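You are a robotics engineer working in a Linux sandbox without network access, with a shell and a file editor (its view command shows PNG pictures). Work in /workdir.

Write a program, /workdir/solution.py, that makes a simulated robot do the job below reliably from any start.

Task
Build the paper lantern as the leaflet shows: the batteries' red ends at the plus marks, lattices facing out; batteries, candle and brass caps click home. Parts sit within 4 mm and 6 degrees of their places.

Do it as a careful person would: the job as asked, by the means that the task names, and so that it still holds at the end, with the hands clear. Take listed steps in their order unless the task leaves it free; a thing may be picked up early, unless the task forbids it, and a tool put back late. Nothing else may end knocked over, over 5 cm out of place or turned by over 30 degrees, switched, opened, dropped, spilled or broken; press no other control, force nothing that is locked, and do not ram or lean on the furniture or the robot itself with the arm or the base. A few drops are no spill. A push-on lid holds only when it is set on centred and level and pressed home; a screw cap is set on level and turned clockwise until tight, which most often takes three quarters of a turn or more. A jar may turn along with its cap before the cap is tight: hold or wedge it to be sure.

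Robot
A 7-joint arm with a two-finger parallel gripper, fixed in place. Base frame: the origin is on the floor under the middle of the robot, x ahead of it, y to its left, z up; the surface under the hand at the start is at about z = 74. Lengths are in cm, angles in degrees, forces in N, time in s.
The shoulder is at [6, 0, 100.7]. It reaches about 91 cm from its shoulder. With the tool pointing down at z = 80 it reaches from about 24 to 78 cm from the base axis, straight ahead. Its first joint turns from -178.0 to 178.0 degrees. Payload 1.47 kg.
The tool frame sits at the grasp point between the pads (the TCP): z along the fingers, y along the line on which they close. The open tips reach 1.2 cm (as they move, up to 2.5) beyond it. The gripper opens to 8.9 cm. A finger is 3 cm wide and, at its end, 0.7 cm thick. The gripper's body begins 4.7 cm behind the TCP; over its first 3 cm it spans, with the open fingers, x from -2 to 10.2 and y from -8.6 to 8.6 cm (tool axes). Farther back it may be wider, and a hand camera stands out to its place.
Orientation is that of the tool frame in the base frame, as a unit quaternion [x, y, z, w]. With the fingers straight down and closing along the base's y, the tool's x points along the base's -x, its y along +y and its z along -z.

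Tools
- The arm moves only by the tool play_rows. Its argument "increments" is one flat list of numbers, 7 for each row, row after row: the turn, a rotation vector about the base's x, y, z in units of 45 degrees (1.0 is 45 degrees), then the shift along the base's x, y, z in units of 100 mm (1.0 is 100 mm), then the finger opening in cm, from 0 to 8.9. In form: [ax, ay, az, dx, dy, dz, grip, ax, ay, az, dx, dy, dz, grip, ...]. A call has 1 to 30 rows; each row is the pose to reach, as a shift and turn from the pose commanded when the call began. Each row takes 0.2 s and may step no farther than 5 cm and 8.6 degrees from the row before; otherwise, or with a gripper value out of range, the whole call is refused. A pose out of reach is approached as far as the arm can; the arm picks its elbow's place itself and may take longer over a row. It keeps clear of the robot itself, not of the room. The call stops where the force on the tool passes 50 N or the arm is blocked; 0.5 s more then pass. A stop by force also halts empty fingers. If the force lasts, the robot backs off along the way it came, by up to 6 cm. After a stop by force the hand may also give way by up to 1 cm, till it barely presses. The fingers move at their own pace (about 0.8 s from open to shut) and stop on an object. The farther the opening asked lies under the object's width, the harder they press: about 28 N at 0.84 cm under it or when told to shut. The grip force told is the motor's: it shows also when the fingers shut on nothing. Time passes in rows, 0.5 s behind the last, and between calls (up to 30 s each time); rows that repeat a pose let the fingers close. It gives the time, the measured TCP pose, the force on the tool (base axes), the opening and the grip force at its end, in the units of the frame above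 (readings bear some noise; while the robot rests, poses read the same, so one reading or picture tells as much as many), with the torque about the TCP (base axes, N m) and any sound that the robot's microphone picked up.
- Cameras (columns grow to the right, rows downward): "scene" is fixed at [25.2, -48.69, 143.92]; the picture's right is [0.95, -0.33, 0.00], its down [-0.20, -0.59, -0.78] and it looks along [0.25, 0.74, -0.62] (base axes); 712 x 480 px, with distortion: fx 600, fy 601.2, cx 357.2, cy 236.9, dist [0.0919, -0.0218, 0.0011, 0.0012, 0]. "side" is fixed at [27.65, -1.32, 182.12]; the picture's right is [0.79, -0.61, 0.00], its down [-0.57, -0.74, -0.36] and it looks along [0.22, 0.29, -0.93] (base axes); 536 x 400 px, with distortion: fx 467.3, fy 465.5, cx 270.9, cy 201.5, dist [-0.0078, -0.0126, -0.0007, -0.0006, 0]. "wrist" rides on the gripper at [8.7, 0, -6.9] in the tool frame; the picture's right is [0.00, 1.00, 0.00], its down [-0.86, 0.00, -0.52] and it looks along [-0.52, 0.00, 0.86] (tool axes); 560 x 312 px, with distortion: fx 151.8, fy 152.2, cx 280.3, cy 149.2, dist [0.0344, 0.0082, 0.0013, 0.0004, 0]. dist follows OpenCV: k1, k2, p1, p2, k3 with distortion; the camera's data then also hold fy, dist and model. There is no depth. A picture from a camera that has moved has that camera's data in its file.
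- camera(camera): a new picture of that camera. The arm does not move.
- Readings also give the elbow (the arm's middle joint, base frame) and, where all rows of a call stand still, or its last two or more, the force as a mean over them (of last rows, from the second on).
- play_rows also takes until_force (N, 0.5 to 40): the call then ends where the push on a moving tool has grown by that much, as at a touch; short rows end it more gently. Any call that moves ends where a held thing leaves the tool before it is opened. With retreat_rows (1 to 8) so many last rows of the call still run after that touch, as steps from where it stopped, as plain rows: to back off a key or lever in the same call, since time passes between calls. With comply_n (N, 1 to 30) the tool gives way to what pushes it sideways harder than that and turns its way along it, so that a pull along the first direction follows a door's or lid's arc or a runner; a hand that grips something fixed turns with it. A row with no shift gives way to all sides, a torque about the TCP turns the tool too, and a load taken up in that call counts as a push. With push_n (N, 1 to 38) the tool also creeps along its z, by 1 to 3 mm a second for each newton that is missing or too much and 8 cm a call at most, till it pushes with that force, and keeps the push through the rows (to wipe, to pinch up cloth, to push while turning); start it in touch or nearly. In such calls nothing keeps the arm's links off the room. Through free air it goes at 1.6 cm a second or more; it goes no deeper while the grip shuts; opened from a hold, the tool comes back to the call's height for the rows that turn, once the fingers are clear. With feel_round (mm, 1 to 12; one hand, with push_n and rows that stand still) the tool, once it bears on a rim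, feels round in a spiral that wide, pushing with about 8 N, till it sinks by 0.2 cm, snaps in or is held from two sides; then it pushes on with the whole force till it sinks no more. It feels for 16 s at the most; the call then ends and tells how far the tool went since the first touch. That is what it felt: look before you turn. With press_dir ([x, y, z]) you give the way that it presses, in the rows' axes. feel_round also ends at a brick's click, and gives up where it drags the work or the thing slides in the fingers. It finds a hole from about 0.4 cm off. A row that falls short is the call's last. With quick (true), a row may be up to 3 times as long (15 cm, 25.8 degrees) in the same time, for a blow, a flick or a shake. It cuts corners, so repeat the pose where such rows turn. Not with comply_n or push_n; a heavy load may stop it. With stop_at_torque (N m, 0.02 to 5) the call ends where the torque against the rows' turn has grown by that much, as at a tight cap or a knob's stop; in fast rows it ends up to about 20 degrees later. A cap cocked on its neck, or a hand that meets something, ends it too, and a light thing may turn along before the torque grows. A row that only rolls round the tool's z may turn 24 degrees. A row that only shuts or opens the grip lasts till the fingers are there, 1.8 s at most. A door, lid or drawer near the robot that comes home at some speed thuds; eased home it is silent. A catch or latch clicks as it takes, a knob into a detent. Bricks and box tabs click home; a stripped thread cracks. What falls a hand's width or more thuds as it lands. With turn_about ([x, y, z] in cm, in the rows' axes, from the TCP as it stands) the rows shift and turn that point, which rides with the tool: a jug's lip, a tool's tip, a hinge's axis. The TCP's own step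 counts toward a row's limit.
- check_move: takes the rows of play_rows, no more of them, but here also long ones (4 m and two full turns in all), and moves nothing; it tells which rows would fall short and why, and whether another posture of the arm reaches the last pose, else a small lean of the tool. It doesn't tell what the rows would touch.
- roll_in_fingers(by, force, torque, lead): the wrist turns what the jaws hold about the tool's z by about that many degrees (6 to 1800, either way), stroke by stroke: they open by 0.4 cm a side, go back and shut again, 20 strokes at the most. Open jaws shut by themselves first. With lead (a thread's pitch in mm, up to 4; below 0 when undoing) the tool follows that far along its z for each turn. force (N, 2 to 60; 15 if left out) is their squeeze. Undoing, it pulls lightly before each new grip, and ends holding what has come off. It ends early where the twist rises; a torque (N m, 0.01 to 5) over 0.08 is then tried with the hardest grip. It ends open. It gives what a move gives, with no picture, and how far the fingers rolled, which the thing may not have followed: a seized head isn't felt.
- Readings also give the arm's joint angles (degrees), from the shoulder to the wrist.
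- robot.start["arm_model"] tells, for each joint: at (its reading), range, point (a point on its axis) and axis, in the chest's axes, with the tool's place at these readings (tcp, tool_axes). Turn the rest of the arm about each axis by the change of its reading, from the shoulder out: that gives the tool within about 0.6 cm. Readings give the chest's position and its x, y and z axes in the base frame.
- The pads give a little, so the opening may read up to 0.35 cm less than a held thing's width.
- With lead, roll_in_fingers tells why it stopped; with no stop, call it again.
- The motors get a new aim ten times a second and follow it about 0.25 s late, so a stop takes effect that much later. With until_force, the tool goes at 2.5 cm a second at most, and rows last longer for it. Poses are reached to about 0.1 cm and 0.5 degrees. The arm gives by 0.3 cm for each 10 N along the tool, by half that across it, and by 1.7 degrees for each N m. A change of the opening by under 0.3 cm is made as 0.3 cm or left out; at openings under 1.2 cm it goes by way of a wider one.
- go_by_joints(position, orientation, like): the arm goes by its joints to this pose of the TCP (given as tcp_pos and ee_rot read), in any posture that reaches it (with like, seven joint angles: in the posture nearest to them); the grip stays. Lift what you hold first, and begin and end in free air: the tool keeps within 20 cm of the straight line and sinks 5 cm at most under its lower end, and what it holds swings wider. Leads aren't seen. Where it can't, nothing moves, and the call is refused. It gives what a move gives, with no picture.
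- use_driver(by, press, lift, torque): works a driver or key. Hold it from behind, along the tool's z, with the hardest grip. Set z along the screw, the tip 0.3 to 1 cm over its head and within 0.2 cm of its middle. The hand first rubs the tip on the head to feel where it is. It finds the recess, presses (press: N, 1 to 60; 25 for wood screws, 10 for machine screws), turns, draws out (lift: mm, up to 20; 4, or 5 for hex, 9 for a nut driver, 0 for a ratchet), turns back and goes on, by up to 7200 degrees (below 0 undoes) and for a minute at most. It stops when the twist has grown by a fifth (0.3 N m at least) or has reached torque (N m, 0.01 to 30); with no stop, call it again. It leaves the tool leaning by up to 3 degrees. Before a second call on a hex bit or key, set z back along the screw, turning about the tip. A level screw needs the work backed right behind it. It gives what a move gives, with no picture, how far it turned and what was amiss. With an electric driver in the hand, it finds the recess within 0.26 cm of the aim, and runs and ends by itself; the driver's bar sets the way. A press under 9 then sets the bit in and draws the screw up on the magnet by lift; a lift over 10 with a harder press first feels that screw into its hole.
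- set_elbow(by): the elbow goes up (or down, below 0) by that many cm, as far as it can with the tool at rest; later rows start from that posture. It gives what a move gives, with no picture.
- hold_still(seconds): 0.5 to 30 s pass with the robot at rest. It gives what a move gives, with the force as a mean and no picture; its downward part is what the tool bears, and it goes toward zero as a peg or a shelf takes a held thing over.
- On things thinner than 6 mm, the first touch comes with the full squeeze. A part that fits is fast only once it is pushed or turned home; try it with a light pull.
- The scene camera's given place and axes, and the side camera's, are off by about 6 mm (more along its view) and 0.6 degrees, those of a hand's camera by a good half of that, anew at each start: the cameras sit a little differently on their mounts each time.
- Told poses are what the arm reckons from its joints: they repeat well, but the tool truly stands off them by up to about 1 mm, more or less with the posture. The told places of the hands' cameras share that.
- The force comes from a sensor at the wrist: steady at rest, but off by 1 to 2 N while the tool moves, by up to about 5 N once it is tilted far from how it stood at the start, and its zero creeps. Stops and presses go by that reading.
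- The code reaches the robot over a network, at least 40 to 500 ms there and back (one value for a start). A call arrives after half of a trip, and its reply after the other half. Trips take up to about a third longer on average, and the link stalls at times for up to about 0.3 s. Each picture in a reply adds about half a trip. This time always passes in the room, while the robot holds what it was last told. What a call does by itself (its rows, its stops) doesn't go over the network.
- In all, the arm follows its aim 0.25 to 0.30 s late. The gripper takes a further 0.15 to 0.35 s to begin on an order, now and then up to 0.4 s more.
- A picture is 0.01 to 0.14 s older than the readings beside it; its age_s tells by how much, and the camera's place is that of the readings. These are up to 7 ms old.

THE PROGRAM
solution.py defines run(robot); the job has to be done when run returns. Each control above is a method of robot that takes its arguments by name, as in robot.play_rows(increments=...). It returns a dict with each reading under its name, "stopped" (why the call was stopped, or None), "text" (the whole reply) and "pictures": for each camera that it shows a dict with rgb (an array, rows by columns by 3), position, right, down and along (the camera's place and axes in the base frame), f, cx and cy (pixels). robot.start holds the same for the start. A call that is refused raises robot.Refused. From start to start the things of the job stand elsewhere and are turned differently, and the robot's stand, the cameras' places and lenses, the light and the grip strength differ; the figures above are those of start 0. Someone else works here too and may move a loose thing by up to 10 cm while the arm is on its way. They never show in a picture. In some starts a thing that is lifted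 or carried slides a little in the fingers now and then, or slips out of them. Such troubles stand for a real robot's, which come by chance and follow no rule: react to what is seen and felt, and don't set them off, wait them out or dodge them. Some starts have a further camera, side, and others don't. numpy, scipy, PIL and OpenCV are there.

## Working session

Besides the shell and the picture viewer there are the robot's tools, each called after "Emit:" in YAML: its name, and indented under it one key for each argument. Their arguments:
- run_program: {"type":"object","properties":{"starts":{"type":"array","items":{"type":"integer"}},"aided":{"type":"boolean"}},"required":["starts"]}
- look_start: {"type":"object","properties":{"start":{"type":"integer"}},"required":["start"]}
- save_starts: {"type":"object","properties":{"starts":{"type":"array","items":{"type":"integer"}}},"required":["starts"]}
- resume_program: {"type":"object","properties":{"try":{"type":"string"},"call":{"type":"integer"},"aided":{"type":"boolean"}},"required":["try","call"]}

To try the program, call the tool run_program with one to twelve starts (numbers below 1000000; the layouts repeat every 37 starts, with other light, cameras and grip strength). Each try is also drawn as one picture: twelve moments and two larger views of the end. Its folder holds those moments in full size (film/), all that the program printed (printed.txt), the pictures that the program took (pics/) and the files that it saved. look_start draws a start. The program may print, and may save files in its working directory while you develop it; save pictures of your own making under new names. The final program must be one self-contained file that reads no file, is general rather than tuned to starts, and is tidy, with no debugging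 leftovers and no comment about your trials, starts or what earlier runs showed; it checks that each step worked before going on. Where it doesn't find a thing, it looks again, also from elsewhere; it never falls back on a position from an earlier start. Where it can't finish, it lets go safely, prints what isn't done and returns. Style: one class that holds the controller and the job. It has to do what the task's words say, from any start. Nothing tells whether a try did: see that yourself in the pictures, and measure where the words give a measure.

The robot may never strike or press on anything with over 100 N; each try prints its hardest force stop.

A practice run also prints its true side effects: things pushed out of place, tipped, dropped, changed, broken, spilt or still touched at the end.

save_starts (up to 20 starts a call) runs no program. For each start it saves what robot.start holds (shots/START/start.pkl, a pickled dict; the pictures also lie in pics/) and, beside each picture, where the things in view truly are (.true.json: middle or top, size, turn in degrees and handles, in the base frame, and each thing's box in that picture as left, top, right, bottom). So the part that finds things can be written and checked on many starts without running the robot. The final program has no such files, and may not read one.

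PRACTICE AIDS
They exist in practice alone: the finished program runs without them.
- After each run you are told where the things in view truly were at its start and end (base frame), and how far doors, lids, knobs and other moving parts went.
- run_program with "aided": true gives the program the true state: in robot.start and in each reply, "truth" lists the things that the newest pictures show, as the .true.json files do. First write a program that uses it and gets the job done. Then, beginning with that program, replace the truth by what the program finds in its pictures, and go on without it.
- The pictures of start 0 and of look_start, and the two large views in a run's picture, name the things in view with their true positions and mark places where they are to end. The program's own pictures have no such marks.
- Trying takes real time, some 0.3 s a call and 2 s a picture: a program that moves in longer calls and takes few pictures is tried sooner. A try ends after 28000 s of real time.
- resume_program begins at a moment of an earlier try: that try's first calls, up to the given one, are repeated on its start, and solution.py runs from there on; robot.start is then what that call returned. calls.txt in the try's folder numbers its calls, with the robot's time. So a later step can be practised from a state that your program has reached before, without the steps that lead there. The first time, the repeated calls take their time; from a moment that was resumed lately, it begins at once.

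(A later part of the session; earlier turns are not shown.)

```bash
cd /workdir && cat src/e_plan.py
```

```text
# ---------------------------------------------------------------- reach and room

SHOULDER = np.array([6, 0, 100.7])
UPPER_ARM, FOREARM, WRIST_OFFSET, HAND_LENGTH = 29.8, 35.1, 7.6, 24.7


def dot(a, b):
    return (a * b).sum(-1)


def tilt_of(T):
    """How far the fingers are from pointing straight down."""
    return np.degrees(np.arccos(np.clip(-T[..., 2, 2], -1, 1)))


def strain(T):
    """How awkward tool poses are for the arm with its elbow up; infinite where it can't take them."""
    along = T[..., :3, 2]
    out = T[..., :3, 3] - HAND_LENGTH * along - SHOULDER
    wrist = out - WRIST_OFFSET * unit(out - dot(out, along)[..., None] * along)
    span, level = np.linalg.norm(wrist, axis=-1), np.hypot(wrist[..., 0], wrist[..., 1])
    bend = np.arccos(np.clip((FOREARM ** 2 + span ** 2 - UPPER_ARM ** 2) / (2 * FOREARM * span), -1, 1))
    dip = (np.arctan2(-wrist[..., 2], level) + bend + np.radians(12.75))[..., None]
    radial = unit(wrist * (1, 1, 0))
    forearm = np.cos(dip) * radial - np.sin(dip) * Z
    tangent = np.cross(Z, radial)
    hinge = np.where(np.abs(dot(along, tangent))[..., None] < 0.2, tangent, unit(np.cross(forearm, along)))
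    twist = np.degrees(np.arccos(np.clip(dot(hinge, tangent), -1, 1)))
    flex = np.degrees(np.arccos(np.clip(dot(forearm, along), -1, 1)))
    roll = np.degrees(np.arccos(np.clip(-dot(hinge, T[..., :3, 1]), -1, 1)))
    cost = roll / 250 + ramp(roll, 120, 160) + ramp(span, 60, 64) + 0.5 * ramp(flex, 30, 12) + ramp(twist, 60, 110)
    possible = (span < 64) & (level > 14) & (flex < 160) & (twist < 110) & (roll < 160)
    return np.where(possible, cost, np.inf)


def to_polar(T):
    """Azimuth, radius and height about the arm's axis, the fingers' swing (two numbers) and their twist."""
    offset = T[:3, 3] - SHOULDER
    local = turn(Z, -bearing(offset)) @ T
    swing = unit(np.cross(-Z, local[:3, 2])) * tilt_of(T)
    upright = nudge(np.r_[0, 0, 0, -swing]) @ local
    return np.r_[bearing(offset), np.hypot(*offset[:2]), T[2, 3], swing[:2], bearing(upright[:3, 0])]


def from_polar(p):
    return shift(*SHOULDER[:2]) @ turn(Z, p[0]) @ nudge(np.r_[p[1], 0, p[2], p[3], p[4], 0]) @ hand_pose((0, 0, 0), p[5])


def polar_leg(a, b, step=4.0, turn_step=7.5):
    """The poses after a, up to b, on the way round the arm's axis."""
    d = b - a
    length = np.linalg.norm([np.radians(d[0]) * max(a[1], b[1]), d[1], d[2]])
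    angle = np.hypot(abs(d[0] + d[5]) + abs(d[0]) * tilt_of(from_polar(b)) / 60, np.hypot(d[3], d[4]))
    count = int(max(length / step, angle / turn_step)) + 1
    return [from_polar(a + d * k / count) for k in range(1, count + 1)]


def straight_leg(A, B, step, turn_step=7.5):
    length, angle = apart(A, B)
    count = int(max(length / step, angle / turn_step)) + 1
    return [blend(A, B, k / count) for k in range(1, count + 1)]


def raised(p, height):
    """A polar pose taken up to a height and drawn in as far as the arm's reach asks."""
    q = np.r_[p[:2], max(p[2], height), p[3:]]
    for inward in np.arange(0, 30, 1.5):
        trial = q - (0, inward, 0, 0, 0, 0)
        if np.isfinite(strain(from_polar(trial * (1, 1, 1, 1, 1, 0)))):
            return trial
    return q


def room_of(things):
    """The things as obstacles: points on all their edges, and their larger solids."""
    points, bodies = [np.zeros((1, 3))], []
    for item in things:
        for body in getattr(item.model, "room", item.model.solids):
            points.append(apply(item.pose, body.skin))
            if body.radius > 1.4:
                bodies.append(placed(item.pose, body))
    return SimpleNamespace(points=np.vstack(points), bodies=bodies)


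def hand_load(opening, model=None, grip=None):
    """What moves with the tool, as solids, their place on the tool and the extra berth that they need."""
    solids = hand_solids(opening)
    load = [(solids[:4], np.eye(4), 0.0), (solids[4:] + HAND_CAMERA, np.eye(4), 0.4)]
    return load + ([(model.solids, grip, 0.0)] if model is not None else [])


def gap(T, load, room, enough=2.0):
    """About how far the load at a tool pose stays from the table and the obstacles."""
    least = enough
    for solids, place, berth in load:
        frame = T @ place
        skin = apply(frame, np.vstack([body.skin for body in solids]))
        low, high = skin.min(0) - least - berth, skin.max(0) + least + berth
        least = min(least, skin[:, 2].min() - TABLE - berth)
        points = apply(inverse(frame), room.points[((room.points > low) & (room.points < high)).all(1)])
        for body in solids if len(points) else ():
            near = points[dot(points - body.middle, points - body.middle) < (body.radius + least + berth) ** 2]
            if len(near):
                least = min(least, -depth_in(body, near).max() - berth)
        for body in room.bodies:
            if (body.middle > low - body.radius).all() and (body.middle < high + body.radius).all():
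                least = min(least, -depth_in(body, skin).max() - berth)
        if least < 0:
            break
    return least


def route(start, goal, load, room):
    """Rows between two polar poses, over whatever stands between them; None if there is no way."""
    ends = [min(1.0, gap(from_polar(p), load, room) - 0.1) for p in (start, goal)]
    for height in np.r_[0, np.arange(min(start[2], goal[2]) + 3, 122, 3)]:
        vias = [start, raised(start, height), raised(goal, height), goal]
        legs = [(a, b, need) for a, b, need in zip(vias, vias[1:], (ends[0], 1.2, ends[1])) if np.abs(a - b).max() > 1e-3]
        if all(gap(T, load, room) >= need for a, b, need in legs for T in polar_leg(a, b, 2.0)):
            return [T for a, b, _ in legs for T in polar_leg(a, b) + [from_polar(b)]] or [from_polar(goal)]
    return None


OUTLOOKS = spots(range(-135, 136, 15), (-15, 0, 15, 30, 45, 60), (0, -25, 25))
OUTLOOK_TURNS = np.array([hand_pose((0, 0, 0), heading, pitch) for heading, pitch, _ in OUTLOOKS])
OUTLOOK_SIGHTS = np.array([SIGHT * np.cos(a) + Y * np.sin(a) for a in np.radians(OUTLOOKS[:, 2])])


def vantage(point, distance, current, load, things, twist=None, earlier=()):
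    """A tool pose from which the camera has a good look at a point, from another side than the earlier views."""
    room = room_of(things)
    screens = [(item.model.solids, item.pose) for item in things
               if np.linalg.norm(middle_of(item) - point) > 2 and item.model.radius > 4]
    turns = turn(Z, bearing(point - SHOULDER)) @ OUTLOOK_TURNS
    sights = np.einsum("nij,nj->ni", turns[:, :3, :3], OUTLOOK_SIGHTS)
    costs = np.abs(OUTLOOKS[:, 1]) / 50 + np.abs(OUTLOOKS[:, 2]) / 150 + ramp(sights[:, 2], -0.75, -0.5)
    if twist is None:
        costs += np.arccos(np.clip((np.einsum("nij,ij->n", turns[:, :3, :3], current[:3, :3]) - 1) / 2, -1, 1)) / 2.5
    else:
        costs += np.abs(OUTLOOKS[:, 0] - twist) / 30
    for view in earlier:
        costs += 2.5 * ramp(sights @ unit(point - view.told[:3, 3]), 0.74, 0.97)
    extras = np.array([0, 3, 7, 12, 18])
    poses = np.repeat(turns[:, None], len(extras), 1)
    poses[..., :3, 3] = point - (distance + extras)[:, None] * sights[:, None] - (turns[:, :3, :3] @ CAMERA_PLACE)[:, None]
    costs, poses, best = (costs[:, None] + extras / 6 + strain(poses)).ravel(), poses.reshape(-1, 4, 4), (np.inf, None)
    for k in np.argsort(costs)[:600]:
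        if costs[k] < best[0] and gap(poses[k], load, room) > 1.5:
            hidden = hidden_from(apply(poses[k], CAMERA_PLACE), point + spots([-1, 1], [-1, 1], [0.5]), screens).mean()
            best = min(best, (costs[k] + 3 * hidden, poses[k]), key=lambda choice: choice[0])
    return best[1]


# ---------------------------------------------------------------- grasps

LEAST_GAP = 0.1
RELEASE = 0.7
HOVER = 3.0
PAD_PLACES = np.array([(aside, short) for aside in (0, -0.6, 0.6, -1.1, 1.1, -1.9, 1.9, -3, 3)
                       for short in (0, 0.15, 0.35, 0.6)])


def hand_axes(item, manner):
    """The turns of the tool, in a thing's frame, in which it may be taken in this manner."""
    up = item.pose[2, :3]
    standing = manner.axes is None and abs(up[2]) > 0.85
    if manner.axes is None:
        first = 0 if standing else bearing(np.cross(up, Z))
        axes = [turn(Z, first + angle)[:3, 0] for angle in range(0, 360, 15)]
    else:
        axes = [side * axis for axis in manner.axes for side in (1, -1)]
    for axis in axes:
        lengthwise = abs(axis[2]) > 0.9
        start = unit(up * (1, 1, 0)) if lengthwise else unit(Z - axis[2] * axis)
        for pitch in np.arange(0, 360, 7.5 if abs(up @ axis) < 0.72 else 360):
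            along = -turn(axis, pitch)[:3, :3] @ start
            if up @ along < (-0.8 if standing else -0.42) and abs(up @ axis) < 0.72:
                yield np.c_[np.cross(axis, along), axis, along]


def pick_options(item, held=None):
    """The grasps that the arm can reach: tool poses in the thing's frame, their manners and their costs."""
    if held:
        return inverse(held.grip)[None], [held.manner], np.zeros(1)
    floor = max(TABLE, apply(item.pose, item.model.corners)[:, 2].min() - 0.4)
    grasps, manners, costs = [], [], []
    for manner in WAYS[item.model.name]:
        tip = tip_reach(manner.width)
        fingers = np.vstack([body.corners for body in hand_solids(manner.width)[:2]])
        on_pad = np.c_[PAD_PLACES[:, 0], np.zeros(len(PAD_PLACES)), tip - manner.depth + PAD_PLACES[:, 1]]
        for R in hand_axes(item, manner):
            contacts = ((manner.contacts - manner.anchor) @ R)[None] + on_pad[:, None]
            held = ((np.abs(contacts[..., 0]) < 1.36) & (contacts[..., 2] < tip - 0.17) & (contacts[..., 2] > tip - 3)).sum(1)
            places = manner.anchor - on_pad @ R.T
            lowest = apply(item.pose, places)[:, 2] + (fingers @ (item.pose[2, :3] @ R)).min()
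            for k in np.flatnonzero((held >= manner.least) & (lowest > floor + LEAST_GAP)):
                grasps.append(pose(R, places[k]))
                manners.append(manner)
                costs.append(manner.cost + 0.45 * abs(PAD_PLACES[k, 0]) + 1.5 * PAD_PLACES[k, 1] + manner.least / held[k])
    grasps = np.array(grasps).reshape(-1, 4, 4)
    tools = item.pose @ grasps
    costs = costs + tilt_of(tools) / 30 + np.maximum(strain(tools), strain(moved(tools, lift_of(item) * Z)))
    keep = np.flatnonzero(np.isfinite(costs))
    return grasps[keep], [manners[k] for k in keep], costs[keep]


def lift_of(item):
    return LIFT.get(item.model.name, 2.2)


def standoff(item, tool):
    """The pose from which the open fingers go straight to a grasp."""
    top = apply(inverse(tool) @ item.pose, item.model.corners)[:, 2].min()
    return tool @ shift(z=-np.clip(3.7 - top, 3, 7))


def straightened(grip, manner):
    """How a part lies in the tool's frame once the pads have closed on it."""
    closing = grip[1, :3]
    axes = [unit(closing * (1, 1, 0))] if manner.axes is None else [s * axis for axis in manner.axes for s in (1, -1)]
    axis = grip[:3, :3] @ max(axes, key=lambda other: other @ closing)
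    anchor = apply(grip, manner.anchor)
    return shift(anchor[0], 0, anchor[2]) @ turn(np.cross(axis, Y), angle_between(axis, Y)) @ shift(*-anchor) @ grip


def least_gap(poses, room):
    least = 0.6
    for T, opening in poses:
        if least >= LEAST_GAP:
            least = min(least, gap(T, hand_load(opening), room, least))
    return least


def pick_gap(item, tool, width, room):
    """The room that the hand has for a pick, and how far it should open."""
    closed = least_gap([(tool, width), (moved(tool, lift_of(item) * Z), width)], room)
    if closed < LEAST_GAP:
        return closed, width
    before = standoff(item, tool)
    for opening in (width + 1.8, width + 1.2, width + 0.7):
        least = min(closed, least_gap([(blend(tool, before, share), opening) for share in (0, 0.4, 1)], room))
        if least >= min(closed, 0.3) - 0.03:
            break
    return least, opening


def place_gap(tool, width, rise, room):
    return least_gap([(tool, width)] + [(moved(tool, share * rise * Z), width + RELEASE) for share in (0, 0.5, 1)], room)


def cheapest(item, grasps, manners, totals, placing, room, held):
    """Goes through a table of costs (grasp by goal) and yields the plans that have room, the best first.

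    placing(g, k) gives the rest of a plan, or None.
    """
    picks, waiting = {}, []
    order = np.argsort(totals, axis=None)[:np.isfinite(totals).sum()]
    for g, k in zip(*np.unravel_index(order[:20000], totals.shape)):
        while waiting and waiting[0].cost <= totals[g, k] + 0.15:
            yield waiting.pop(0)
        if g not in picks:
            picks[g] = (1, None) if held else pick_gap(item, item.pose @ grasps[g], manners[g].width, room)
        plan = placing(g, k) if picks[g][0] >= LEAST_GAP else None
        if plan is not None:
            plan.grasp, plan.manner, plan.opening = grasps[g], manners[g], picks[g][1]
            plan.cost = totals[g, k] + 3 * sum(max(0.0, 0.25 - left) for left in (picks[g][0], plan.gap))
            waiting = sorted(waiting + [plan], key=lambda other: other.cost)
    yield from waiting


def seat_plans(item, seats, plinth, room, held=None):
    """Plans that take a thing straight to one of the seats."""
    grasps, manners, costs = pick_options(item, held)
    exact = [k for k in np.argsort(costs) if not manners[k].cost][:2000]
    grasps, manners, costs = grasps[exact], [manners[k] for k in exact], costs[exact]
    goals = [(seat, seat.pose @ turn(Z, k * 360 / item.model.twins)) for seat in seats for k in range(item.model.twins)]
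    places = np.array([plinth.pose @ T for _, T in goals])[None] @ grasps[:, None]
    rise, gaps = seats[0].entry + HOVER, {}
    totals, upright = np.full(places.shape[:2], np.inf), tilt_of(places) < 55
    totals[upright] = tilt_of(places[upright]) / 15 + np.maximum(strain(places[upright]), strain(moved(places[upright], rise * Z)))

    def placing(g, k):
        key = tuple(np.round(places[g, k, :3].ravel(), 2))
        if key not in gaps:
            gaps[key] = place_gap(places[g, k], manners[g].width, rise, room) if len(gaps) < 1500 else 0
        if gaps[key] >= LEAST_GAP:
            return SimpleNamespace(place=places[g, k], rise=rise, gap=gaps[key], seat=goals[k][0], goal=goals[k][1])

    return cheapest(item, grasps, manners, totals + costs[:, None], placing, room, held)


def free_spots(item, things, table):
    """Level places on the table or a mat with room round them for the thing, the handiest first."""
    others = [other for other in things if other is not item]
    points = np.vstack([apply(other.pose, body.skin) for other in others
                        for body in getattr(other.model, "room", other.model.solids)])
    tree, tall = cKDTree(points[:, :2]), cKDTree(points[points[:, 2] > 80, :2])
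    grid = spots(np.arange(0, 75, 2), np.arange(-60, 75, 2), [0])
    grid[:, 2] = ground_height(grid, [other for other in others if is_mat(other)])
    radius = np.linalg.norm(grid[:, :2] - SHOULDER[:2], axis=1)
    clear = np.minimum(tree.query(grid[:, :2])[0], [cv2.pointPolygonTest(table, tuple(p), True) - 1 for p in grid[:, :2]])
    clear = clear - item.model.radius
    for other in others:
        for body in getattr(other.model, "room", other.model.solids[:0 if is_mat(other) else None]):
            clear[depth_in(body, apply(inverse(other.pose), grid + 0.5 * Z)) > 0] = -1
    cost = (np.abs(radius - 48) / 10 - np.minimum(clear, 4) / 2 - np.minimum(tall.query(grid[:, :2])[0], 16) / 8
            + np.linalg.norm(grid - middle_of(item), axis=1) / 80)
    chosen = []
    for k in np.argsort(cost):
        if clear[k] > 0.8 and 30 < radius[k] < 66 and all(np.linalg.norm(grid[k] - spot) > 5 for spot in chosen):
            chosen.append(grid[k])
    return np.array(chosen[:10]).reshape(-1, 3)


def spot_plans(item, on_side, places, room, held=None):
    """Plans that set a thing down at one of the places: on its end or flat, or else lying with its top to the robot."""
    grasps, manners, costs = pick_options(item, held)
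    model = item.model
    if on_side:
        ups = unit(-grasps[:, :3, 2] * (1, 1, 0))
        costs = costs + (grasps[:, 2, 0] > 0) * (model is not BATTERY)
    else:
        ups = np.tile(Z * (np.sign(item.pose[2, 2]) if model is RAIL else 1), (len(grasps), 1))
    tilts = np.degrees(np.arccos(np.clip(-dot(ups, grasps[:, :3, 2]), -1, 1)))
    leans = np.minimum(np.array([0, 0.5, 1]) * RIGHTS_ITSELF.get(model.name, 0), tilts[:, None])
    totals = np.where(tilts[:, None] - leans < 68, costs[:, None] + (tilts[:, None] - leans) / 25 + leans / 30, np.inf)
    stands = np.array([flat(*place, heading) for place in places for heading in range(0, 360, 30)]).reshape(-1, 4, 4)
    dislike, outward = np.arange(len(stands)) // 12 * 0.15, unit((stands[:, :3, 3] - SHOULDER) * (1, 1, 0))

    def placing(g, k):
        u = grasps[g, :3, :3].T @ ups[g]
        hinge = unit(np.cross(u, -Z) + 1e-6 * Y)
        tool = hand_pose((0, 0, 0), 0) @ turn(hinge, tilts[g] - leans[g, k])
        part = tool @ inverse(grasps[g])
        tool = moved(tool, -np.r_[apply(part, model.middle)[:2], apply(part, model.corners)[:, 2].min()])
        if gap(moved(tool, TABLE * Z), hand_load(manners[g].width + RELEASE), room_of([])) < LEAST_GAP:
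            return None
        lie = tool @ turn(hinge, leans[g, k]) @ inverse(grasps[g])
        lies = stands @ moved(lie, -np.r_[apply(lie, model.middle)[:2], apply(lie, model.corners)[:, 2].min()])
        cost = np.maximum(strain(stands @ tool), strain(moved(stands @ tool, HOVER * Z))) + dislike
        cost += dot(lies[:, :3, 2], outward) * (model is not BATTERY)
        for s in np.argsort(cost)[:min(20, np.isfinite(cost).sum())]:
            left = place_gap(stands[s] @ tool, manners[g].width, HOVER, room)
            if left >= LEAST_GAP:
                dislike[s] += 1
                dislike[s // 12 * 12:][:12] += 0.2
                return SimpleNamespace(place=stands[s] @ tool, rise=HOVER, gap=left, seat=None, goal=lies[s])

    return cheapest(item, grasps, manners, totals, placing, room, held)


def best_plan(item, seats, plinth, things, table, held=None):
    """The best plan for a part: straight to a seat, or else to a place where it can be taken better.

    Without seats, any free place will do.
    """
    model, room = item.model, room_of([other for other in things if other is not item])
    direct = next(seat_plans(item, seats, plinth, room, held), None) if seats else None
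    if item.carrier is not None or direct is not None and direct.cost < 6 + 3 * item.moves:
        return direct
    places = free_spots(item, things, table)
    choices = [(direct.cost, direct)] if direct else []
    for on_side in SIDES.get(model.name, ()):
        for plan in itertools.islice(spot_plans(item, on_side, places, room, held), 5 if seats else 1):
            after = next(seat_plans(thing(model, plan.goal), seats, plinth, room), None) if seats else None
            if after or not seats or item.moves < 3:
                choices.append((1 + 0.3 * plan.cost + (after.cost if after else 20 + on_side), plan))
            if after and after.cost < 4:
                break
    return min(choices, key=lambda choice: choice[0])[1] if choices else None
```

```bash
cd /workdir && sed -n 1,330p src/m_builder.py
```

```text
# ---------------------------------------------------------------- the builder

WORKSPACE = (40, 10), 75
GIVE = 0.015
DETENT = 0.2
ACROSS = (0, 0.09, -0.09, 0, 0.18, -0.18, 0.05, -0.05, 0.27, -0.27)
SEARCH_PATTERN = [(0, 0)] + [(r * np.cos(a), r * np.sin(a)) for r, count in ((0.15, 6), (0.3, 10))
                             for a in np.arange(count) * 2 * np.pi / count]


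class LanternBuilder:
    """Moves the arm, keeps track of the things on the table and builds the lantern."""

    def __init__(self, robot):
        self.robot = robot
        self.latched, self.pictures = False, 0
        self.read(robot.start)
        self.aim, self.asked = self.tool, min(self.opening, WIDEST)
        self.camera = self.fix = np.eye(4)
        self.things, self.steps = [], leaflet_steps()
        self.table = self.plinth = self.held = None

    # ------------------------------------------------------------ moving

    def read(self, reply):
        self.reply = reply
        self.tool = pose(Rotation.from_quat(reply["ee_rot"]).as_matrix(), reply["tcp_pos"])
        self.force, self.opening = np.array(reply["ft_force"], float), reply["grip_width"]
        self.joints = np.array(reply["joint angles"], float)
        for sound in re.findall("snap|click|pop", reply["text"]):
            self.latched = sound != "pop"

    def play(self, rows, opening=None, **options):
        """Runs through tool poses and tells whether the arm got to the last of them."""
        self.asked = self.asked if opening is None else float(np.clip(opening, 0, WIDEST))
        while rows:
            count = 1
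            while count < min(len(rows), 30) and apart(self.aim, rows[count])[1] < 120:
                count += 1
            sent, rows = rows[:count], rows[count:]
            increments = [np.r_[rotation_between(self.aim, T) / 45, (T - self.aim)[:3, 3] / 10, self.asked] for T in sent]
            self.read(self.robot.play_rows(increments=np.ravel(increments).tolist(), **options))
            halted = bool(self.reply["stopped"]) or "out of reach" in self.reply["text"]
            if "on the row's line" in self.reply["text"]:
                way = [blend(A, B, share) for A, B in zip([self.aim] + sent, sent) for share in np.linspace(0, 1, 11)]
                self.aim = min(way, key=lambda T: np.linalg.norm((T - self.tool)[:3, 3]))
            else:
                self.aim = self.tool if halted else sent[-1]
            if apart(self.aim, self.tool)[0] > 0.25 + 0.04 * np.linalg.norm(self.force):
                self.aim, halted = self.tool, True
            if halted:
                return False
        return True

    def line(self, goal, step=2.0, opening=None, **options):
        return self.play(straight_leg(self.aim, goal, step), opening, **options)

    def rise(self, height, step=2.0):
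        return self.line(moved(self.aim, height * Z), step)

    def set_fingers(self, opening):
        self.play([self.aim] * 2, opening)

    def others(self, *items):
        """All things but these and the one in the hand."""
        left_out = [item.number for item in items] + ([self.held.item.number] if self.held else [])
        return [other for other in self.things if other.number not in left_out]

    def load(self, opening=None):
        if self.held:
            return hand_load(self.opening, self.held.item.model, self.held.grip)
        return hand_load(max(self.opening, opening or 0))

    def place_about_axis(self):
        """The aim in polar terms, its twist counted the way the wrist is wound."""
        place = to_polar(self.aim)
        if abs(place[5]) > 120 and place[5] * self.joints[6] > 0:
            place[5] -= 360 * np.sign(place[5])
        return place

    def follow_route(self, goal, opening=None):
        rows = route(self.place_about_axis(), goal, self.load(opening), room_of(self.others()))
        if rows is None:
            raise RuntimeError("there is no way for the hand")
        arrived = self.play(rows, opening)
        self.check_hold()
        return arrived

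    def straighten_arm(self):
        """Brings the elbow, which wanders as the arm moves, back over the middle of the arm."""
        start, room = self.place_about_axis(), room_of(self.others())
        free = [p for p in (raised(start, start[2] + up) for up in range(0, 40, 4))
                if gap(from_polar(p), self.load(), room, 6) > 5]
        if free and free[0][2] > start[2]:
            self.follow_route(free[0])
        place = self.place_about_axis()
        like = [place[0], self.joints[1], 0, self.joints[3], 0, self.joints[5], -place[5]]
        try:
            self.read(self.robot.go_by_joints(position=self.aim[:3, 3].tolist(), like=np.array(like).tolist(),
                                              orientation=Rotation.from_matrix(self.aim[:3, :3]).as_quat().tolist()))
        except self.robot.Refused:
            self.read(self.robot.set_elbow(by=20))
        if apart(self.aim, self.tool)[0] > 0.25:
            self.aim = self.tool
        self.check_hold()

    def travel(self, goal, opening=None):
        """Goes to a pose, over whatever stands in the way."""
        if goal is None:
            raise RuntimeError("there is no place for the hand")
        for again in (False, True):
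            if again or abs(self.joints[2]) > 50:
                self.straighten_arm()
            if self.follow_route(to_polar(goal), opening):
                return
            self.note("SHORT", None, self.reply["stopped"], np.round(apart(self.aim, goal), 1), self.joints)  #DEV
        raise RuntimeError("the arm did not get where it was sent")

    # ------------------------------------------------------------ looking

    def snap(self):
        picture = self.robot.camera(camera="wrist")["pictures"]["wrist"]
        view = make_view(picture, self.tool, self.opening)
        self.pictures += 1
        self.camera = blend(self.camera, inverse(self.tool) @ view.told, 1 / self.pictures)
        view.tool, view.fix = view.told @ inverse(self.camera), self.fix
        if self.held:
            self.held.item.pose = view.tool @ self.held.grip
        self.seen(view, picture)  #DEV
        return view

    def look_at(self, point, distance, twist=None, earlier=()):
        self.travel(vantage(np.array(point), distance, self.aim, self.load(), self.others(), twist, earlier))
        return self.snap()

    def look_twice(self, point, distance):
        first = self.look_at(point, distance)
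        return [first, self.look_at(point, distance, earlier=[first])]

    def screens(self, *items):
        """The things that may hide these from the camera."""
        return [other for other in self.things if not other.lost and all(other is not item for item in items)]

    def carried(self, item):
        return [other for other in self.things if other.carrier is item]

    def move(self, item, T):
        """Notes a new pose for a thing and for all that it carries."""
        change = (on_table(item.model, T) if is_large(item.model) else T) @ inverse(item.pose)
        for other in [item] + self.carried(item):
            other.pose = change @ other.pose

    def set_lost(self, item, lost):
        for other in [item] + self.carried(item):
            other.lost, other.views = lost, []

    def collect(self, model, views, centre, half):
        """Searches the views for the things of a model that are lost or not yet known."""
        known = [item for item in self.things if item.model is model]
        lost = [item for item in known if item.lost]
        wanted = next(count for kind, count in STOCK if kind is model) - len(known) + len(lost)
        for result in search(model, views, self.screens(), self.table, centre, half, wanted) if wanted else ():
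            if lost:
                item = lost.pop(np.argmin([apart(other.pose, result.pose)[0] for other in lost]))
            else:
                item = thing(model, result.pose)
                self.things += [item] + [thing(part, item.pose @ T, item) for part, T in RACKED.get(model.name, ())]
            self.move(item, result.pose)
            self.set_lost(item, False)
            item.views = result.views
            self.note("found", result)  #DEV

    def sweep(self, radius, height, azimuths):
        views = []
        for azimuth in sorted(azimuths, reverse=bool(bearing(self.aim[:3, 3] - SHOULDER) > 15)):
            self.travel(from_polar((azimuth, radius, height, 0, -20, 0)))
            views.append(self.snap())
        return views

    def survey(self):
        """Finds the table, the large things on it and as many of the small ones as show."""
        self.rise(max(0, 110 - self.aim[2, 3]))
        views = []
        for radius, height, azimuths in ((44, 114, (75, 35, -5, -45)), (52, 110, (95, 55, 15, -25, -65))):
            views += self.sweep(radius, height, azimuths)
            self.table = table_outline(views, *WORKSPACE)
            for model, _ in STOCK[:4] if self.table is not None else ():
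                self.collect(model, views, *WORKSPACE)
            if sum(is_large(item.model) for item in self.things) == 4:
                break
        else:
            raise RuntimeError("the plinth, the mats and the leaflet were not all found")
        self.plinth = next(item for item in self.things if item.model is PLINTH)
        self.calibrate()
        for view in views:
            view.fix = self.fix
        for mat in [item for item in self.things if is_mat(item)]:
            close = []
            for x in (8, -8):
                close.append(self.look_at(apply(mat.pose, (x, -9, 0)), 27, earlier=close))
            mat.views = mat.views + close
            views += close
        for item in self.things:
            if is_large(item.model) and item is not self.plinth:
                self.refit(item, item.views, (0.5, 0.5, 0.03, 0.1, 0.1, 2))
        for model, _ in STOCK[4:9]:
            self.collect(model, views, *WORKSPACE)

    def calibrate(self):
        """Finds how the camera sits on the hand from views of the plinth from all sides."""
        for _ in range(4):
            T, others = self.plinth.pose, self.screens(self.plinth)
            views = [self.look_at(T[:3, 3], distance, twist) for twist, distance in ((-110, 19), (-20, 30), (15, 17), (110, 19))]
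            for reaches in ((12, 10, 8, 6, 4, 3), (8, 6, 4, 3, 2, 1.5, 1.5, 1.5)):
                T = fit(PLINTH, on_table(PLINTH, T), views, (1, 1, 0.03, 0.1, 0.1, 3), others, reaches,
                        camera_spread=(0.4, 0.4, 0.6, 0.5, 0.5, 0.5)).pose
            self.note("calibrated", fit_level(PLINTH, T, views, [0.01] * 6, others, (1.5,)), np.round([agreement(PLINTH, T, view, others) for view in views], 2), vec(views[0].fix))  #DEV
            if min(agreement(PLINTH, T, view, others) for view in views) > 0.38:
                self.fix = views[0].fix
                return self.move(self.plinth, T)
            self.find_again(self.plinth)
        raise RuntimeError("the plinth could not be measured")

    def refit(self, item, views, spread):
        """Measures a thing anew whose pose is nearly known; tells whether it is there."""
        others = self.screens(item)
        result = fit_level(item.model, item.pose, views, spread, others, (5, 4, 3, 2, 1.5, 1.5))
        newest = agreement(item.model, result.pose, views[-1], others)
        self.note("refit", result, round(newest, 2), apply(result.pose, item.model.middle) - middle_of(item), rotation_between(item.pose, result.pose))  #DEV
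        if newest < 0.25 or result.colour < 0.25:
            return False
        self.move(item, result.pose)
        item.views = views[-3:]
        return True

    def relocate(self, item, views, afresh=False):
        """Measures a part in views of which the last is new; tells whether it is still there."""
        if item.carrier is not None:
            return self.refit(item, views, IN_RACK)
        model, others = item.model, self.screens(item)
        result = locate(model, item.pose, views, others)
        if afresh:
            rival = identify(model, plan_under(item, others), views, others)
            result = rival if rival.worth > 1.03 * result.worth else result
        newest, alone = agreement(model, result.pose, views[-1], others), locate(model, result.pose, views[-1:], others)
        self.note("locate", result, f"new {newest:.2f} alone {alone.score:.2f} {misfit(model, alone.pose, result.pose):.1f} up {result.pose[2, 2]:.2f}", apply(result.pose, item.model.middle) - middle_of(item))  #DEV
        if newest < 0.28 or result.colour < 0.35 or alone.score > newest + 0.2 and misfit(model, alone.pose, result.pose) > 1:
            return False
        item.pose, item.views = twin_near(model, result.pose, item.pose), views[-2:]
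        return True

    def measure_plinth(self, views, shifts=(0,)):
        """Measures the plinth with all that is built on it; tells whether it is there."""
        plinth, parts = self.plinth, self.carried(self.plinth)
        model = joined(PLINTH, [(part.model, inverse(plinth.pose) @ part.pose) for part in parts])
        others = self.screens(plinth, *parts)
        result = max((fit(model, moved(plinth.pose, by), views, (0.4, 0.4, 0.03, 0.1, 0.1, 2), others, (6, 4, 3, 2, 1.5, 1.5))
                      for by in spots(shifts, shifts, [0])), key=lambda result: result.score)
        self.note("plinth", judged(result, views, others), (result.pose - plinth.pose)[:3, 3], round(rotation_between(plinth.pose, result.pose)[2], 1), result.error[[0, 1, 5]])  #DEV
        if result.score < 0.3 or result.seen < 200:
            return False
        self.move(plinth, result.pose)
        return True

    def find_again(self, item):
        """Looks for a thing that is not where it was: first round about that place, then everywhere."""
        self.set_lost(item, True)
        if item.carrier is not None and not self.held:
            self.find_again(item.carrier)
            if self.refit(item, [self.look_at(middle_of(item), 22)], IN_RACK):
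                return
            item.carrier, item.lost = None, True
        centre, views = np.r_[middle_of(item)[:2], MAT_TOP], []
        for distance in (32, 26, 26):
            views.append(self.look_at(centre, distance + 8 * is_large(item.model), earlier=views))
            if len(views) == 2 and item is self.plinth and self.carried(item) and self.measure_plinth(views, (-2, 0, 2)):
                return self.set_lost(item, False)
            if len(views) > 1:
                self.collect(item.model, views, centre, 14 + item.model.radius)
                if not item.lost:
                    return
        self.search_table(item.model)
        if item.lost:
            raise RuntimeError(f"a {item.model.name} was not found again")

    def search_table(self, model):
        """Looks over the whole table for the missing things of a model."""
        for radius, height, azimuths in ((44, 112, (85, 50, 15, -20, -55)), (58, 104, (95, 70, 45, 20, -5, -30, -55))):
            before = len([item for item in self.screens() if item.model is model])
            self.collect(model, self.sweep(radius, height, azimuths), *WORKSPACE)
            if len([item for item in self.screens() if item.model is model]) > before:
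                return

    def inspect(self, item):
        """Takes a close look at a part, and finds it again if it has gone."""
        for _ in range(3):
            if item.lost:
                self.find_again(item)
            point, distance = middle_of(item), 15.5 + item.model.radius / 2
            views = self.look_twice(point, distance) if item.carrier is None else [self.look_at(point, distance + 3)]
            if self.relocate(item, views, afresh=True):
                return
            item.lost = True
        raise RuntimeError(f"a {item.model.name} could not be made out")

    # ------------------------------------------------------------ holding

    def check_hold(self):
        if self.held and (self.opening < self.held.width - 0.25 or "left the tool" in self.reply["text"]):
            item, grip, self.held = self.held.item, self.held.grip, None
            item.pose, item.lost = self.tool @ grip, True
            raise RuntimeError(f"a {item.model.name} slipped out of the fingers")

    def measure_hold(self, view):
        """Measures how the part lies between the pads; it may have slid or swung there."""
        held, model = self.held, self.held.item.model
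        anchor = apply(held.grip, held.manner.anchor)
        T, pivot = view.tool @ held.grip, view.tool @ shift(*anchor)
        result = fit(model, T, [view], (0.15, 0.01, 0.06, 0.2, 2, 0.3), (), (4, 3, 2, 1.5, 1.5), pivot)
        slid = [fit(model, start @ inverse(pivot) @ T, [view], (0.15, 0.01, 0.3, 0.2, 4, 0.3), (), (6, 4, 3, 2, 1.5), start)
                for drop in (0, 0.4, 0.8, 1.2, 1.7, 2.2) for swing in (-18, -8, 0, 8, 18)
                for start in [moved(pivot, -drop * Z) @ turn(Y, swing)]]
        best = max(slid, key=lambda other: other.score - 0.004 * apart(other.pose, T)[1])
        self.note("hold", judged(result, [view], ()), vec(inverse(pivot) @ result.pose @ inverse(T) @ pivot)[::2], f"| alt {best.score:.2f}", vec(inverse(pivot) @ best.pose @ inverse(T) @ pivot)[::2], self.opening)  #DEV
        if best.score - 0.004 * apart(best.pose, T)[1] > result.score + 0.08:
            result = best
            self.note("SLID", judged(result, [view], ()), vec(inverse(pivot) @ result.pose @ inverse(T) @ pivot)[::2])  #DEV
        held.grip = straightened(inverse(view.tool) @ result.pose, held.manner)
```

```bash
cd /workdir && sed -n 330,640p src/m_builder.py; cat dev/hook.py
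```

```text
        held.grip = straightened(inverse(view.tool) @ result.pose, held.manner)
        held.item.pose = view.tool @ held.grip

    def pick(self, item, plan):
        """Takes a thing as planned and lifts it; tells whether the plan still fitted it."""
        planned = item.pose @ plan.grasp
        self.travel(standoff(item, planned), plan.opening)
        if not self.relocate(item, item.views + [self.snap()]):
            item.lost = True
            self.inspect(item)
            return False
        tool = item.pose @ plan.grasp
        distance, angle = apart(planned, tool)
        if distance > 0.6 or angle > 7:
            return False
        before = standoff(item, tool)
        self.line(before)
        self.play(straight_leg(before, tool @ shift(z=-0.6), 0.4) + straight_leg(tool @ shift(z=-0.6), tool, 0.15), until_force=5)
        if apart(self.tool, tool)[0] > 0.25:
            self.line(before)
            raise RuntimeError(f"the fingers met something at a {item.model.name}")
        self.set_fingers(plan.manner.width - 0.9)
        if not -0.3 < self.opening - plan.manner.width < 0.3:
            self.set_fingers(plan.opening)
            self.line(before)
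            raise RuntimeError(f"the fingers did not get hold of a {item.model.name}")
        grip = straightened(inverse(self.tool) @ item.pose, plan.manner)
        self.held = SimpleNamespace(item=item, grip=grip, manner=plan.manner, width=self.opening, origin=item.pose)
        item.carrier, item.views = None, []
        self.rise(lift_of(item) + 1.5, 0.8)
        self.check_hold()
        self.measure_hold(self.snap())
        return True

    def let_go(self, rise):
        """Opens the fingers a little and draws them up."""
        held, self.held = self.held, None
        held.item.pose = self.tool @ held.grip
        self.set_fingers(held.manner.width + RELEASE)
        self.rise(rise, 1.2)

    def lower(self, goal, force=4.0, step=0.1):
        """Goes slowly to a pose or to a touch before it; gives the height that is left."""
        self.line(goal, step, until_force=force)
        self.check_hold()
        return self.tool[2, 3] - goal[2, 3]

    def put_down(self, place):
        """Lets the held thing go where it touches down, with the tool at about this pose."""
        self.travel(moved(place, HOVER * Z))
        self.lower(moved(place, 0.7 * Z), 4, 0.5)
        self.lower(moved(place, -0.5 * Z), 3, 0.08)
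        self.let_go(HOVER + 2)

    def set_aside(self, plan):
        """Puts the held thing on a free place."""
        item = self.held.item
        self.measure_hold(self.snap())
        place = plan.place @ inverse(plan.grasp) @ inverse(self.held.grip)
        place[:3, :3] = plan.place[:3, :3]
        self.put_down(place)
        item.pose, item.moves = plan.goal, item.moves + 1

    # ------------------------------------------------------------ mounting

    def enter(self, seat_tool, seat):
        """Feels round a seat until the held part dips into it; gives the tool's pose at the seat."""
        depth, first = min(0.7, seat.entry - 0.05), 2 * seat.tries % 7
        for offset in SEARCH_PATTERN[first:] + SEARCH_PATTERN[:first]:
            T = moved(seat_tool, (*offset, 0))
            if self.lower(moved(T, (seat.entry + 0.35) * Z), 5, 0.5) > 0.3:
                break
            left = self.lower(moved(T, (seat.entry - depth) * Z))
            self.note("probe", None, np.round(offset, 2), round(left, 2), vec(self.tool @ inverse(self.aim))[3:], (self.tool - self.aim)[:3, 3], self.force)  #DEV
            if left < depth - (0.35 if seat.entry > 1 else 0.05):
                return T
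            self.line(moved(T, (seat.entry + 0.35) * Z))
        raise RuntimeError(f"a {seat.model.name} did not go into its seat")

    def enter_grooves(self, panel):
        """Dips one lower corner of the held panel into its groove, then the other; gives the tool's pose at the seat."""
        side = np.sign(self.held.grip[0, 0])
        corner, to_tool = shift(side * 5.45), inverse(self.held.grip)

        def at(height, along, lean, first, second):
            slant = turn(Z, np.degrees(side * (first - second) / 10.9)) @ turn(Y, side * lean)
            return panel @ shift(side * along, first, 12 + height) @ corner @ slant @ inverse(corner) @ to_tool

        for first in ACROSS:
            if self.lower(at(0.35, -0.12, 4.5, first, 0), 4, 0.5) > 0.3:
                raise RuntimeError("a panel met something over its grooves")
            left = self.lower(at(-0.5, -0.12, 4.5, first, 0), 3, 0.08)
            self.note("corner A", None, first, round(left, 2), apply(inverse(panel) @ self.tool @ self.held.grip, [(side * 5.45, 0, 0), (-side * 5.45, 0, 0)]).ravel(), self.force, self.reply["ft_torque"])  #DEV
            if left < 0.2:
                break
            self.line(at(0.35, -0.12, 4.5, first, 0))
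        else:
            raise RuntimeError("a panel did not go into its first groove")
        for second in ACROSS:
            self.line(at(-0.5, 0.2, 4.5, first, second))
            self.play(straight_leg(self.aim, at(-0.55, 0.2, 0, first, second), 1, 0.45), until_force=3)
            corners = apply(inverse(panel) @ self.tool @ self.held.grip, [(side * 5.45, 0, 0), (-side * 5.45, 0, 0)])
            self.note("corner B", None, second, corners.ravel(), self.force, self.reply["ft_torque"], bool(self.reply["stopped"]))  #DEV
            if corners[1, 2] < 11.7:
                self.lower(at(-0.7, 0, 0, 0, 0), 6, 0.3)
                return panel @ to_tool
            self.line(at(-0.5, 0.2, 4.5, first, second))
        raise RuntimeError("a panel did not go into its second groove")

    def work_in(self, T, seat):
        """Lowers the held part to its seat, with small circles where it may hang on an edge; gives the height left."""
        if self.tool[2, 3] > T[2, 3] + 1.5:
            self.lower(moved(T, 0.8 * Z), 6, 0.4)
        least, most = WORKING.get(seat.key[0], (0, 4))
        x, y = self.plinth.pose[:3, 0], self.plinth.pose[:3, 1] * (seat.model is not BATTERY)
        for count, radius in enumerate((0.2, 0.14, 0.26, 0.32, None)):
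            left = self.lower(moved(T, -0.3 * Z), 4) - 0.3
            self.note("lowered", None, round(left, 2), self.force)  #DEV
            if count == most or count >= least and left < 0.2:
                return left
            centre = moved(T, (left - 0.15) * Z)
            self.play([moved(centre, radius * (np.cos(a) * x + np.sin(a) * y)) for a in np.linspace(0, 4 * np.pi, 13)] + [centre])

    def sits(self, item, seat, views):
        """Whether the views show a part in its seat, ready to be pressed home if it has to click."""
        self.measure_plinth(views)
        model, others = item.model, self.screens(item)
        T = moved(self.plinth.pose @ seat.pose, DETENT * (model.name in PRESSING) * Z)
        results = [fit_level(model, moved(T, up * Z) @ turn(Y, np.degrees(slant / model.radius)), views,
                             (0.2, 0.2, 0.15, 2, 2, 2), others, (4, 3, 2, 1.5, 1.5))
                   for up, slant in ((0, 0), (0.6, 0), (0.3, 0.4), (0.3, -0.4))]
        result = max(results, key=lambda other: other.score + 0.05 * (other is results[0]))
        self.note("check", result, round(misfit(model, result.pose, T), 2), apply(result.pose, model.middle) - apply(T, model.middle), np.round([r.score for r in results], 2))  #DEV
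        item.pose = result.pose
        return result.score > 0.3 and misfit(model, result.pose, T) < 0.45

    def press_home(self, item, seat):
        """Presses a part down with the finger tips until it clicks."""
        top, opening = PRESSING[item.model.name]
        point, room = (self.plinth.pose @ seat.pose)[:3, 3] + top * Z, room_of(self.others(item))
        poses = [hand_pose(point + tip_reach(opening) * Z, bearing(self.plinth.pose[:3, 0]) + k * 90) for k in range(4)]
        T = min(poses, key=lambda T: strain(T) + apart(T, self.aim)[1] / 100 + 9 * (gap(T, hand_load(opening), room) < 0.1))
        self.travel(moved(T, 3 * Z), opening)
        for _ in range(3):
            self.line(moved(T, 1.2 * Z))
            self.lower(moved(T, -0.2 * Z), 5, 0.15)
            touch = self.aim
            while not self.latched and self.force[2] < 39 and self.aim[2, 3] > T[2, 3] - 2.6:
                deeper = np.clip((42 - self.force[2]) / 30, 0.12, 0.3)
                if not self.line(moved(self.aim, np.r_[GIVE * self.force[:2], -deeper]), 0.2):
                    break
            self.note("pressed", None, self.latched, round(self.tool[2, 3] - T[2, 3], 2), self.force, self.opening)  #DEV
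            self.play(straight_leg(self.aim, touch, 0.4) + straight_leg(touch, moved(T, 3 * Z), 1.5))
            if self.latched:
                return
        raise RuntimeError(f"a {item.model.name} did not click home")

    def hover(self, plan):
        """Brings the held part over its seat, by what the camera shows of both."""
        def wanted():
            return moved(self.plinth.pose @ plan.goal @ inverse(self.held.grip), plan.rise * Z)

        for _ in range(4):
            self.travel(wanted())
            view = self.snap()
            self.measure_hold(view)
            if not self.measure_plinth([view]) and not self.measure_plinth([view], (-1, 0, 1)):
                self.find_again(self.plinth)
                raise RuntimeError("the plinth was not where it had been")
            distance, angle = apart(self.aim, wanted())
            if distance < 0.5 and angle < 3:
                return

    def mount(self, plan):
        """Carries the held part to its seat and puts it in."""
        item, seat = self.held.item, plan.seat
        self.hover(plan)
        goal, self.latched = self.plinth.pose @ plan.goal, False
        try:
            if item.model in (CREAM_PANEL, RED_PANEL):
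                T = self.enter_grooves(goal)
            else:
                T = self.enter(goal @ inverse(self.held.grip), seat)
            if self.work_in(T, seat) > max(0.8, seat.entry / 4):
                raise RuntimeError(f"a {item.model.name} stuck on its way down")
        except RuntimeError:
            self.rise(max(1, goal[2, 3] + plan.rise - (self.aim @ self.held.grip)[2, 3]) if self.held else 4, 1.0)
            self.check_hold()
            raise
        finally:
            seat.tries += 1
        self.let_go(7)
        if not self.sits(item, seat, [self.snap()]):
            self.inspect(item)
            measured = item.pose
            if not self.sits(item, seat, item.views):
                item.pose = measured
                raise RuntimeError(f"a {item.model.name} does not sit in its place")
        if item.model.name in PRESSING:
            self.press_home(item, seat)
        item.pose, item.carrier, seat.part = self.plinth.pose @ seat.pose, self.plinth, item

    # ------------------------------------------------------------ the job

    def plan_for(self, item, seats):
        return best_plan(item, seats, self.plinth, self.things, self.table, self.held)

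    def deliver(self, plan, seats):
        """Takes the held part where the plan says; after a mishap it tries anew, then sets the part down."""
        item = self.held.item
        for attempt in range(6):
            try:
                return self.mount(plan) if plan.seat else self.set_aside(plan)
            except RuntimeError as trouble:
                self.note("MISHAP", None, trouble)  #DEV
                if not self.held:
                    raise
            plan = attempt > 1 and item.model is not POST and self.plan_for(item, []) or self.plan_for(item, seats)
            if plan is None:
                break
        self.put_down(self.held.origin @ inverse(self.held.grip))

    def choose(self, seats):
        """The loose part to take next for some seats."""
        model = seats[0].model
        for _ in range(3):
            loose = [item for item in self.things if item.model is model and item.carrier is not self.plinth]
            if model is RAIL:
                loose = sorted(loose, key=lambda item: -item.pose[2, 2] * seats[0].pose[2, 2])[:len(seats)]
            if loose:
                return min(loose, key=lambda item: (item.failures, np.linalg.norm((middle_of(item) - SHOULDER)[:2])))
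            self.search_table(model)
        raise RuntimeError(f"no {model.name} was found")

    def fetch(self, item, seats):
        """One attempt at putting a part into one of the seats, or at making it ready for that."""
        item.failures += 1
        self.inspect(item)
        for _ in range(3):
            plan = self.plan_for(item, seats)
            if plan is None:
                return self.make_room(item, seats)
            self.note("plan", None, item.model.name, plan.seat and plan.seat.key, f"cost {plan.cost:.1f} open {plan.opening:.1f} gap {plan.gap:.2f} tilt {tilt_of(item.pose @ plan.grasp):.0f}/{tilt_of(plan.place):.0f}", vec(plan.grasp))  #DEV
            if self.pick(item, plan):
                item.failures -= 1
                return self.deliver(plan, seats)

    def make_room(self, item, seats):
        """Sets aside a loose neighbour that keeps the hand from a part."""
        near = [other for other in self.others(item) if other.carrier is None and not is_large(other.model)
                and np.linalg.norm(middle_of(other) - middle_of(item)) < 9 + other.model.radius + item.model.radius]
        for other in sorted(near, key=lambda other: np.linalg.norm(middle_of(other) - middle_of(item))) if seats else ():
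            if best_plan(item, seats, self.plinth, self.others(other), self.table):
                self.note("MAKING ROOM", None, item.model.name, other.model.name)  #DEV
                return self.fetch(other, [])
        raise RuntimeError(f"there is no way to take a {item.model.name}")

    def build(self):
        if self.plinth is None:  #DEV
            self.survey()  #DEDENT
        for name, seats in self.steps:
            for _ in range(4 * len(seats) + 4):
                free = [seat for seat in seats if seat.part is None]
                if free:
                    self.checkpoint(name)  #DEV
                    try:
                        self.fetch(self.choose(free), free)
                    except RuntimeError as trouble:
                        self.note("TROUBLE", None, trouble)  #DEV
                        if self.held:
                            raise
            if any(seat.part is None for seat in seats):
                raise RuntimeError(f"the {name} are not all in place")

    def withdraw(self):
        """Puts back whatever the hand still holds and takes the hand up and away."""
        if self.held:
            self.put_down(self.held.origin @ inverse(self.held.grip))
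        self.follow_route(raised(self.place_about_axis(), 110))

    def run(self):
        for task in (self.build, self.withdraw):
            try:
                task()
            except (RuntimeError, self.robot.Refused) as trouble:
                print("Stopped:", trouble)
        missing = [name for name, seats in self.steps if any(seat.part is None for seat in seats)]
        print("Not done: " + ", ".join(missing) if missing else "The lantern is built.")


def run(robot):
    LanternBuilder(robot).run()


# ================================================================ DEV ONLY
import pickle as _pk, time as _tm, os as _os, json as _js, traceback as _tb, io as _io
np.set_printoptions(precision=2, suppress=True, linewidth=220)
def vec(T): return np.r_[T[:3,3],np.degrees(Rotation.from_matrix(T[:3,:3]).as_rotvec())]
_NAMED = {m.name: m for m, _ in STOCK}
_NAMED.update({f'{n}#{k}': w for n, ws in WAYS.items() for k, w in enumerate(ws)})
_TRUE = {'battery': 'lantern battery', 'post': 'grooved post', 'rail': 'top rail', 'roof': 'lantern roof', 'plinth': 'lantern plinth', 'lantern': 'lantern plinth', 'cream panel': 'cream lattice panel', 'red panel': 'red lattice panel'}
_IDS = {id(v): k for k, v in _NAMED.items()}
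def _pic(path):
    p = _js.load(open(path + '.json')); p['rgb'] = cv2.imread(path + '.png')[..., ::-1].copy(); return p
def _view(meta):
    if '/pics/' in meta['path']:
        import glob; want = meta['tool'][:3, 3] + meta['tool'][:3, :3] @ CAMERA_PLACE
        meta['path'] = min(glob.glob(_os.path.dirname(meta['path']) + '/*wrist.json'), key=lambda f: np.linalg.norm(_js.load(open(f))['position'] - want))[:-5]
    v = make_view(_pic(meta['path']), meta['tool'], meta['opening']); v.fix = meta['fix']; v.path = meta['path']; return v
def _meta(v): return dict(path=v.path, tool=v.tool, opening=v.opening, fix=v.fix)
class _P(_pk.Pickler):
    def persistent_id(s, o):
        if id(o) in _IDS: return _IDS[id(o)]
        if isinstance(o, SimpleNamespace) and hasattr(o, 'smooth'): return _pk.dumps(_meta(o)).hex()
class _U(_pk.Unpickler):
    cache = {}
    def persistent_load(s, k):
        if k in _NAMED: return _NAMED[k]
        if k not in s.cache: s.cache[k] = _view(_pk.loads(bytes.fromhex(k)))
        return s.cache[k]
class _Robot:
    def __init__(s, r, n=0): s.r = r; s.n = n; s.start = r.start; s.Refused = r.Refused; s.f = open('calls.log', 'w', buffering=1); s.truth = []; s.tf = open('truth.log', 'w', buffering=1)
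    def __getattr__(s, name):
        def call(**kw):
            d = getattr(s.r, name)(**kw); s.n += 1
            if name == 'camera' and d.get('truth') is not None:
                s.truth = d['truth']['things'] if isinstance(d['truth'], dict) else d['truth']
                print(s.n, _js.dumps([[t['name'], t.get('centre'), t.get('yaw'), t.get('tilt')] for t in s.truth]), file=s.tf)
            inc = kw.get('increments'); o = {k: v for k, v in kw.items() if k != 'increments'}
            extra = [l for l in d['text'].split('\n') if l.split(':')[0] not in ('time', 'tcp_pos', 'ee_rot', 'ft_force', 'ft_torque', 'grip_width', 'finger_force', 'joint angles', 'elbow', 'chest position', 'chest axes', "joints allow a turn about the tool's z of")]
            print(s.n, d.get('time'), name, f'{len(inc)//7}r g{inc[-1]:.1f}' if inc else '', o or '', d.get('tcp_pos'), 'F', d.get('ft_force'), 'T', d.get('ft_torque'), 'w', d.get('grip_width'), d.get('finger_force'), np.round(d.get('joint angles', [])).astype(int).tolist(), ' | '.join(extra)[:260] if name != 'camera' else '', file=s.f)
            return d
        return call
class _Dev(LanternBuilder):
    def seen(s, v, picture):
        if True:
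            _os.makedirs('mine', exist_ok=True); v.path = f'{_os.getcwd()}/mine/{s.robot.n:03d}_wrist'; p = dict(picture)
            cv2.imwrite(v.path + '.png', np.asarray(p.pop('rgb'))[..., 2::-1]); _js.dump({k: np.asarray(x).tolist() for k, x in p.items()}, open(v.path + '.json', 'w'))
    def note(s, tag, r, *rest):
        head = f'{s.robot.n} {s.reply["time"]:.0f}s {tag}'
        if r is not None:
            s.k += 1; head += f' #{s.k} {r.model.name} s{r.score:.2f} c{r.colour:.2f} n{r.seen:.0f} at{apply(r.pose, r.model.middle)}'
            name = _TRUE.get(r.model.name); mid = apply(r.pose, (r.model.corners.min(0) + r.model.corners.max(0)) / 2 if r.model is POST else r.model.middle)
            near = min([t for t in s.robot.truth if t['name'] == name], key=lambda t: np.linalg.norm(mid - t['centre']), default=None)
            if near:
                e = mid - near['centre']; lw = r.pose[:3, 2 if r.model is BATTERY else 0]
                head += f' err{e} yaw{(bearing(lw) - near["yaw"] + 45) % 90 - 45:.0f} t{near["tilt"]}'
            _pk.dump(dict(k=s.k, n=s.robot.n, tag=tag, model=r.model.name, pose=r.pose, views=[_meta(v) for v in r.views], things=[(t.model.name, t.pose, t.lost) for t in s.things]), s.fits); s.fits.flush()
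        print(head, *rest, file=s.log)
        if tag.isupper() and s.shown < 6: s.shown += 1; print(head[:60], *rest[:1])
    def checkpoint(s, name):
        with open(f'ck_{s.robot.n}.pkl', 'wb') as f: _P(f).dump({k: v for k, v in s.__dict__.items() if k not in ('robot', 'log', 'fits', 'reply', 'base', 'shown')})
        s.note('--- ' + name, None, f'cpu {_tm.process_time():.0f}')
        if name == CONFIG.get('stop'): raise SystemExit
        if CONFIG.get('collect'):
            out = []
            for t in sorted([t for t in s.things if t.carrier is None and not is_large(t.model)], key=lambda t: bearing(middle_of(t) - SHOULDER)):
                vs = []
                try:
                    for k in range(3): vs.append(s.look_at(middle_of(t), 15 + t.model.radius / 2, earlier=vs))
                except RuntimeError as e: s.note('TROUBLE', None, e)
                out.append((t, vs))
            with open('collect.pkl', 'wb') as f: _P(f).dump((s.things, s.table, out))
            raise SystemExit
def run(robot):
    global NUMBERS
    n = 0
    if CONFIG.get('resume'): n = CONFIG['resume'][1]
    b = _Dev(_Robot(robot, n)); b.k = b.shown = 0; b.base = n; b.log = open('log.txt', 'w', buffering=1); b.fits = open('fits.pkl', 'wb')
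    if n:
        b.__dict__.update(_U(open(f'/workdir/runs/{CONFIG["resume"][0]}/ck_{n}.pkl', 'rb')).load()); NUMBERS = itertools.count(1000 + n * 10)
    try: b.run(); b.note('END', None, f'cpu {_tm.process_time():.0f}')
    except SystemExit: pass
    except Exception: print(_tb.format_exc()[-900:]); print(_tb.format_exc(), file=b.log)
```

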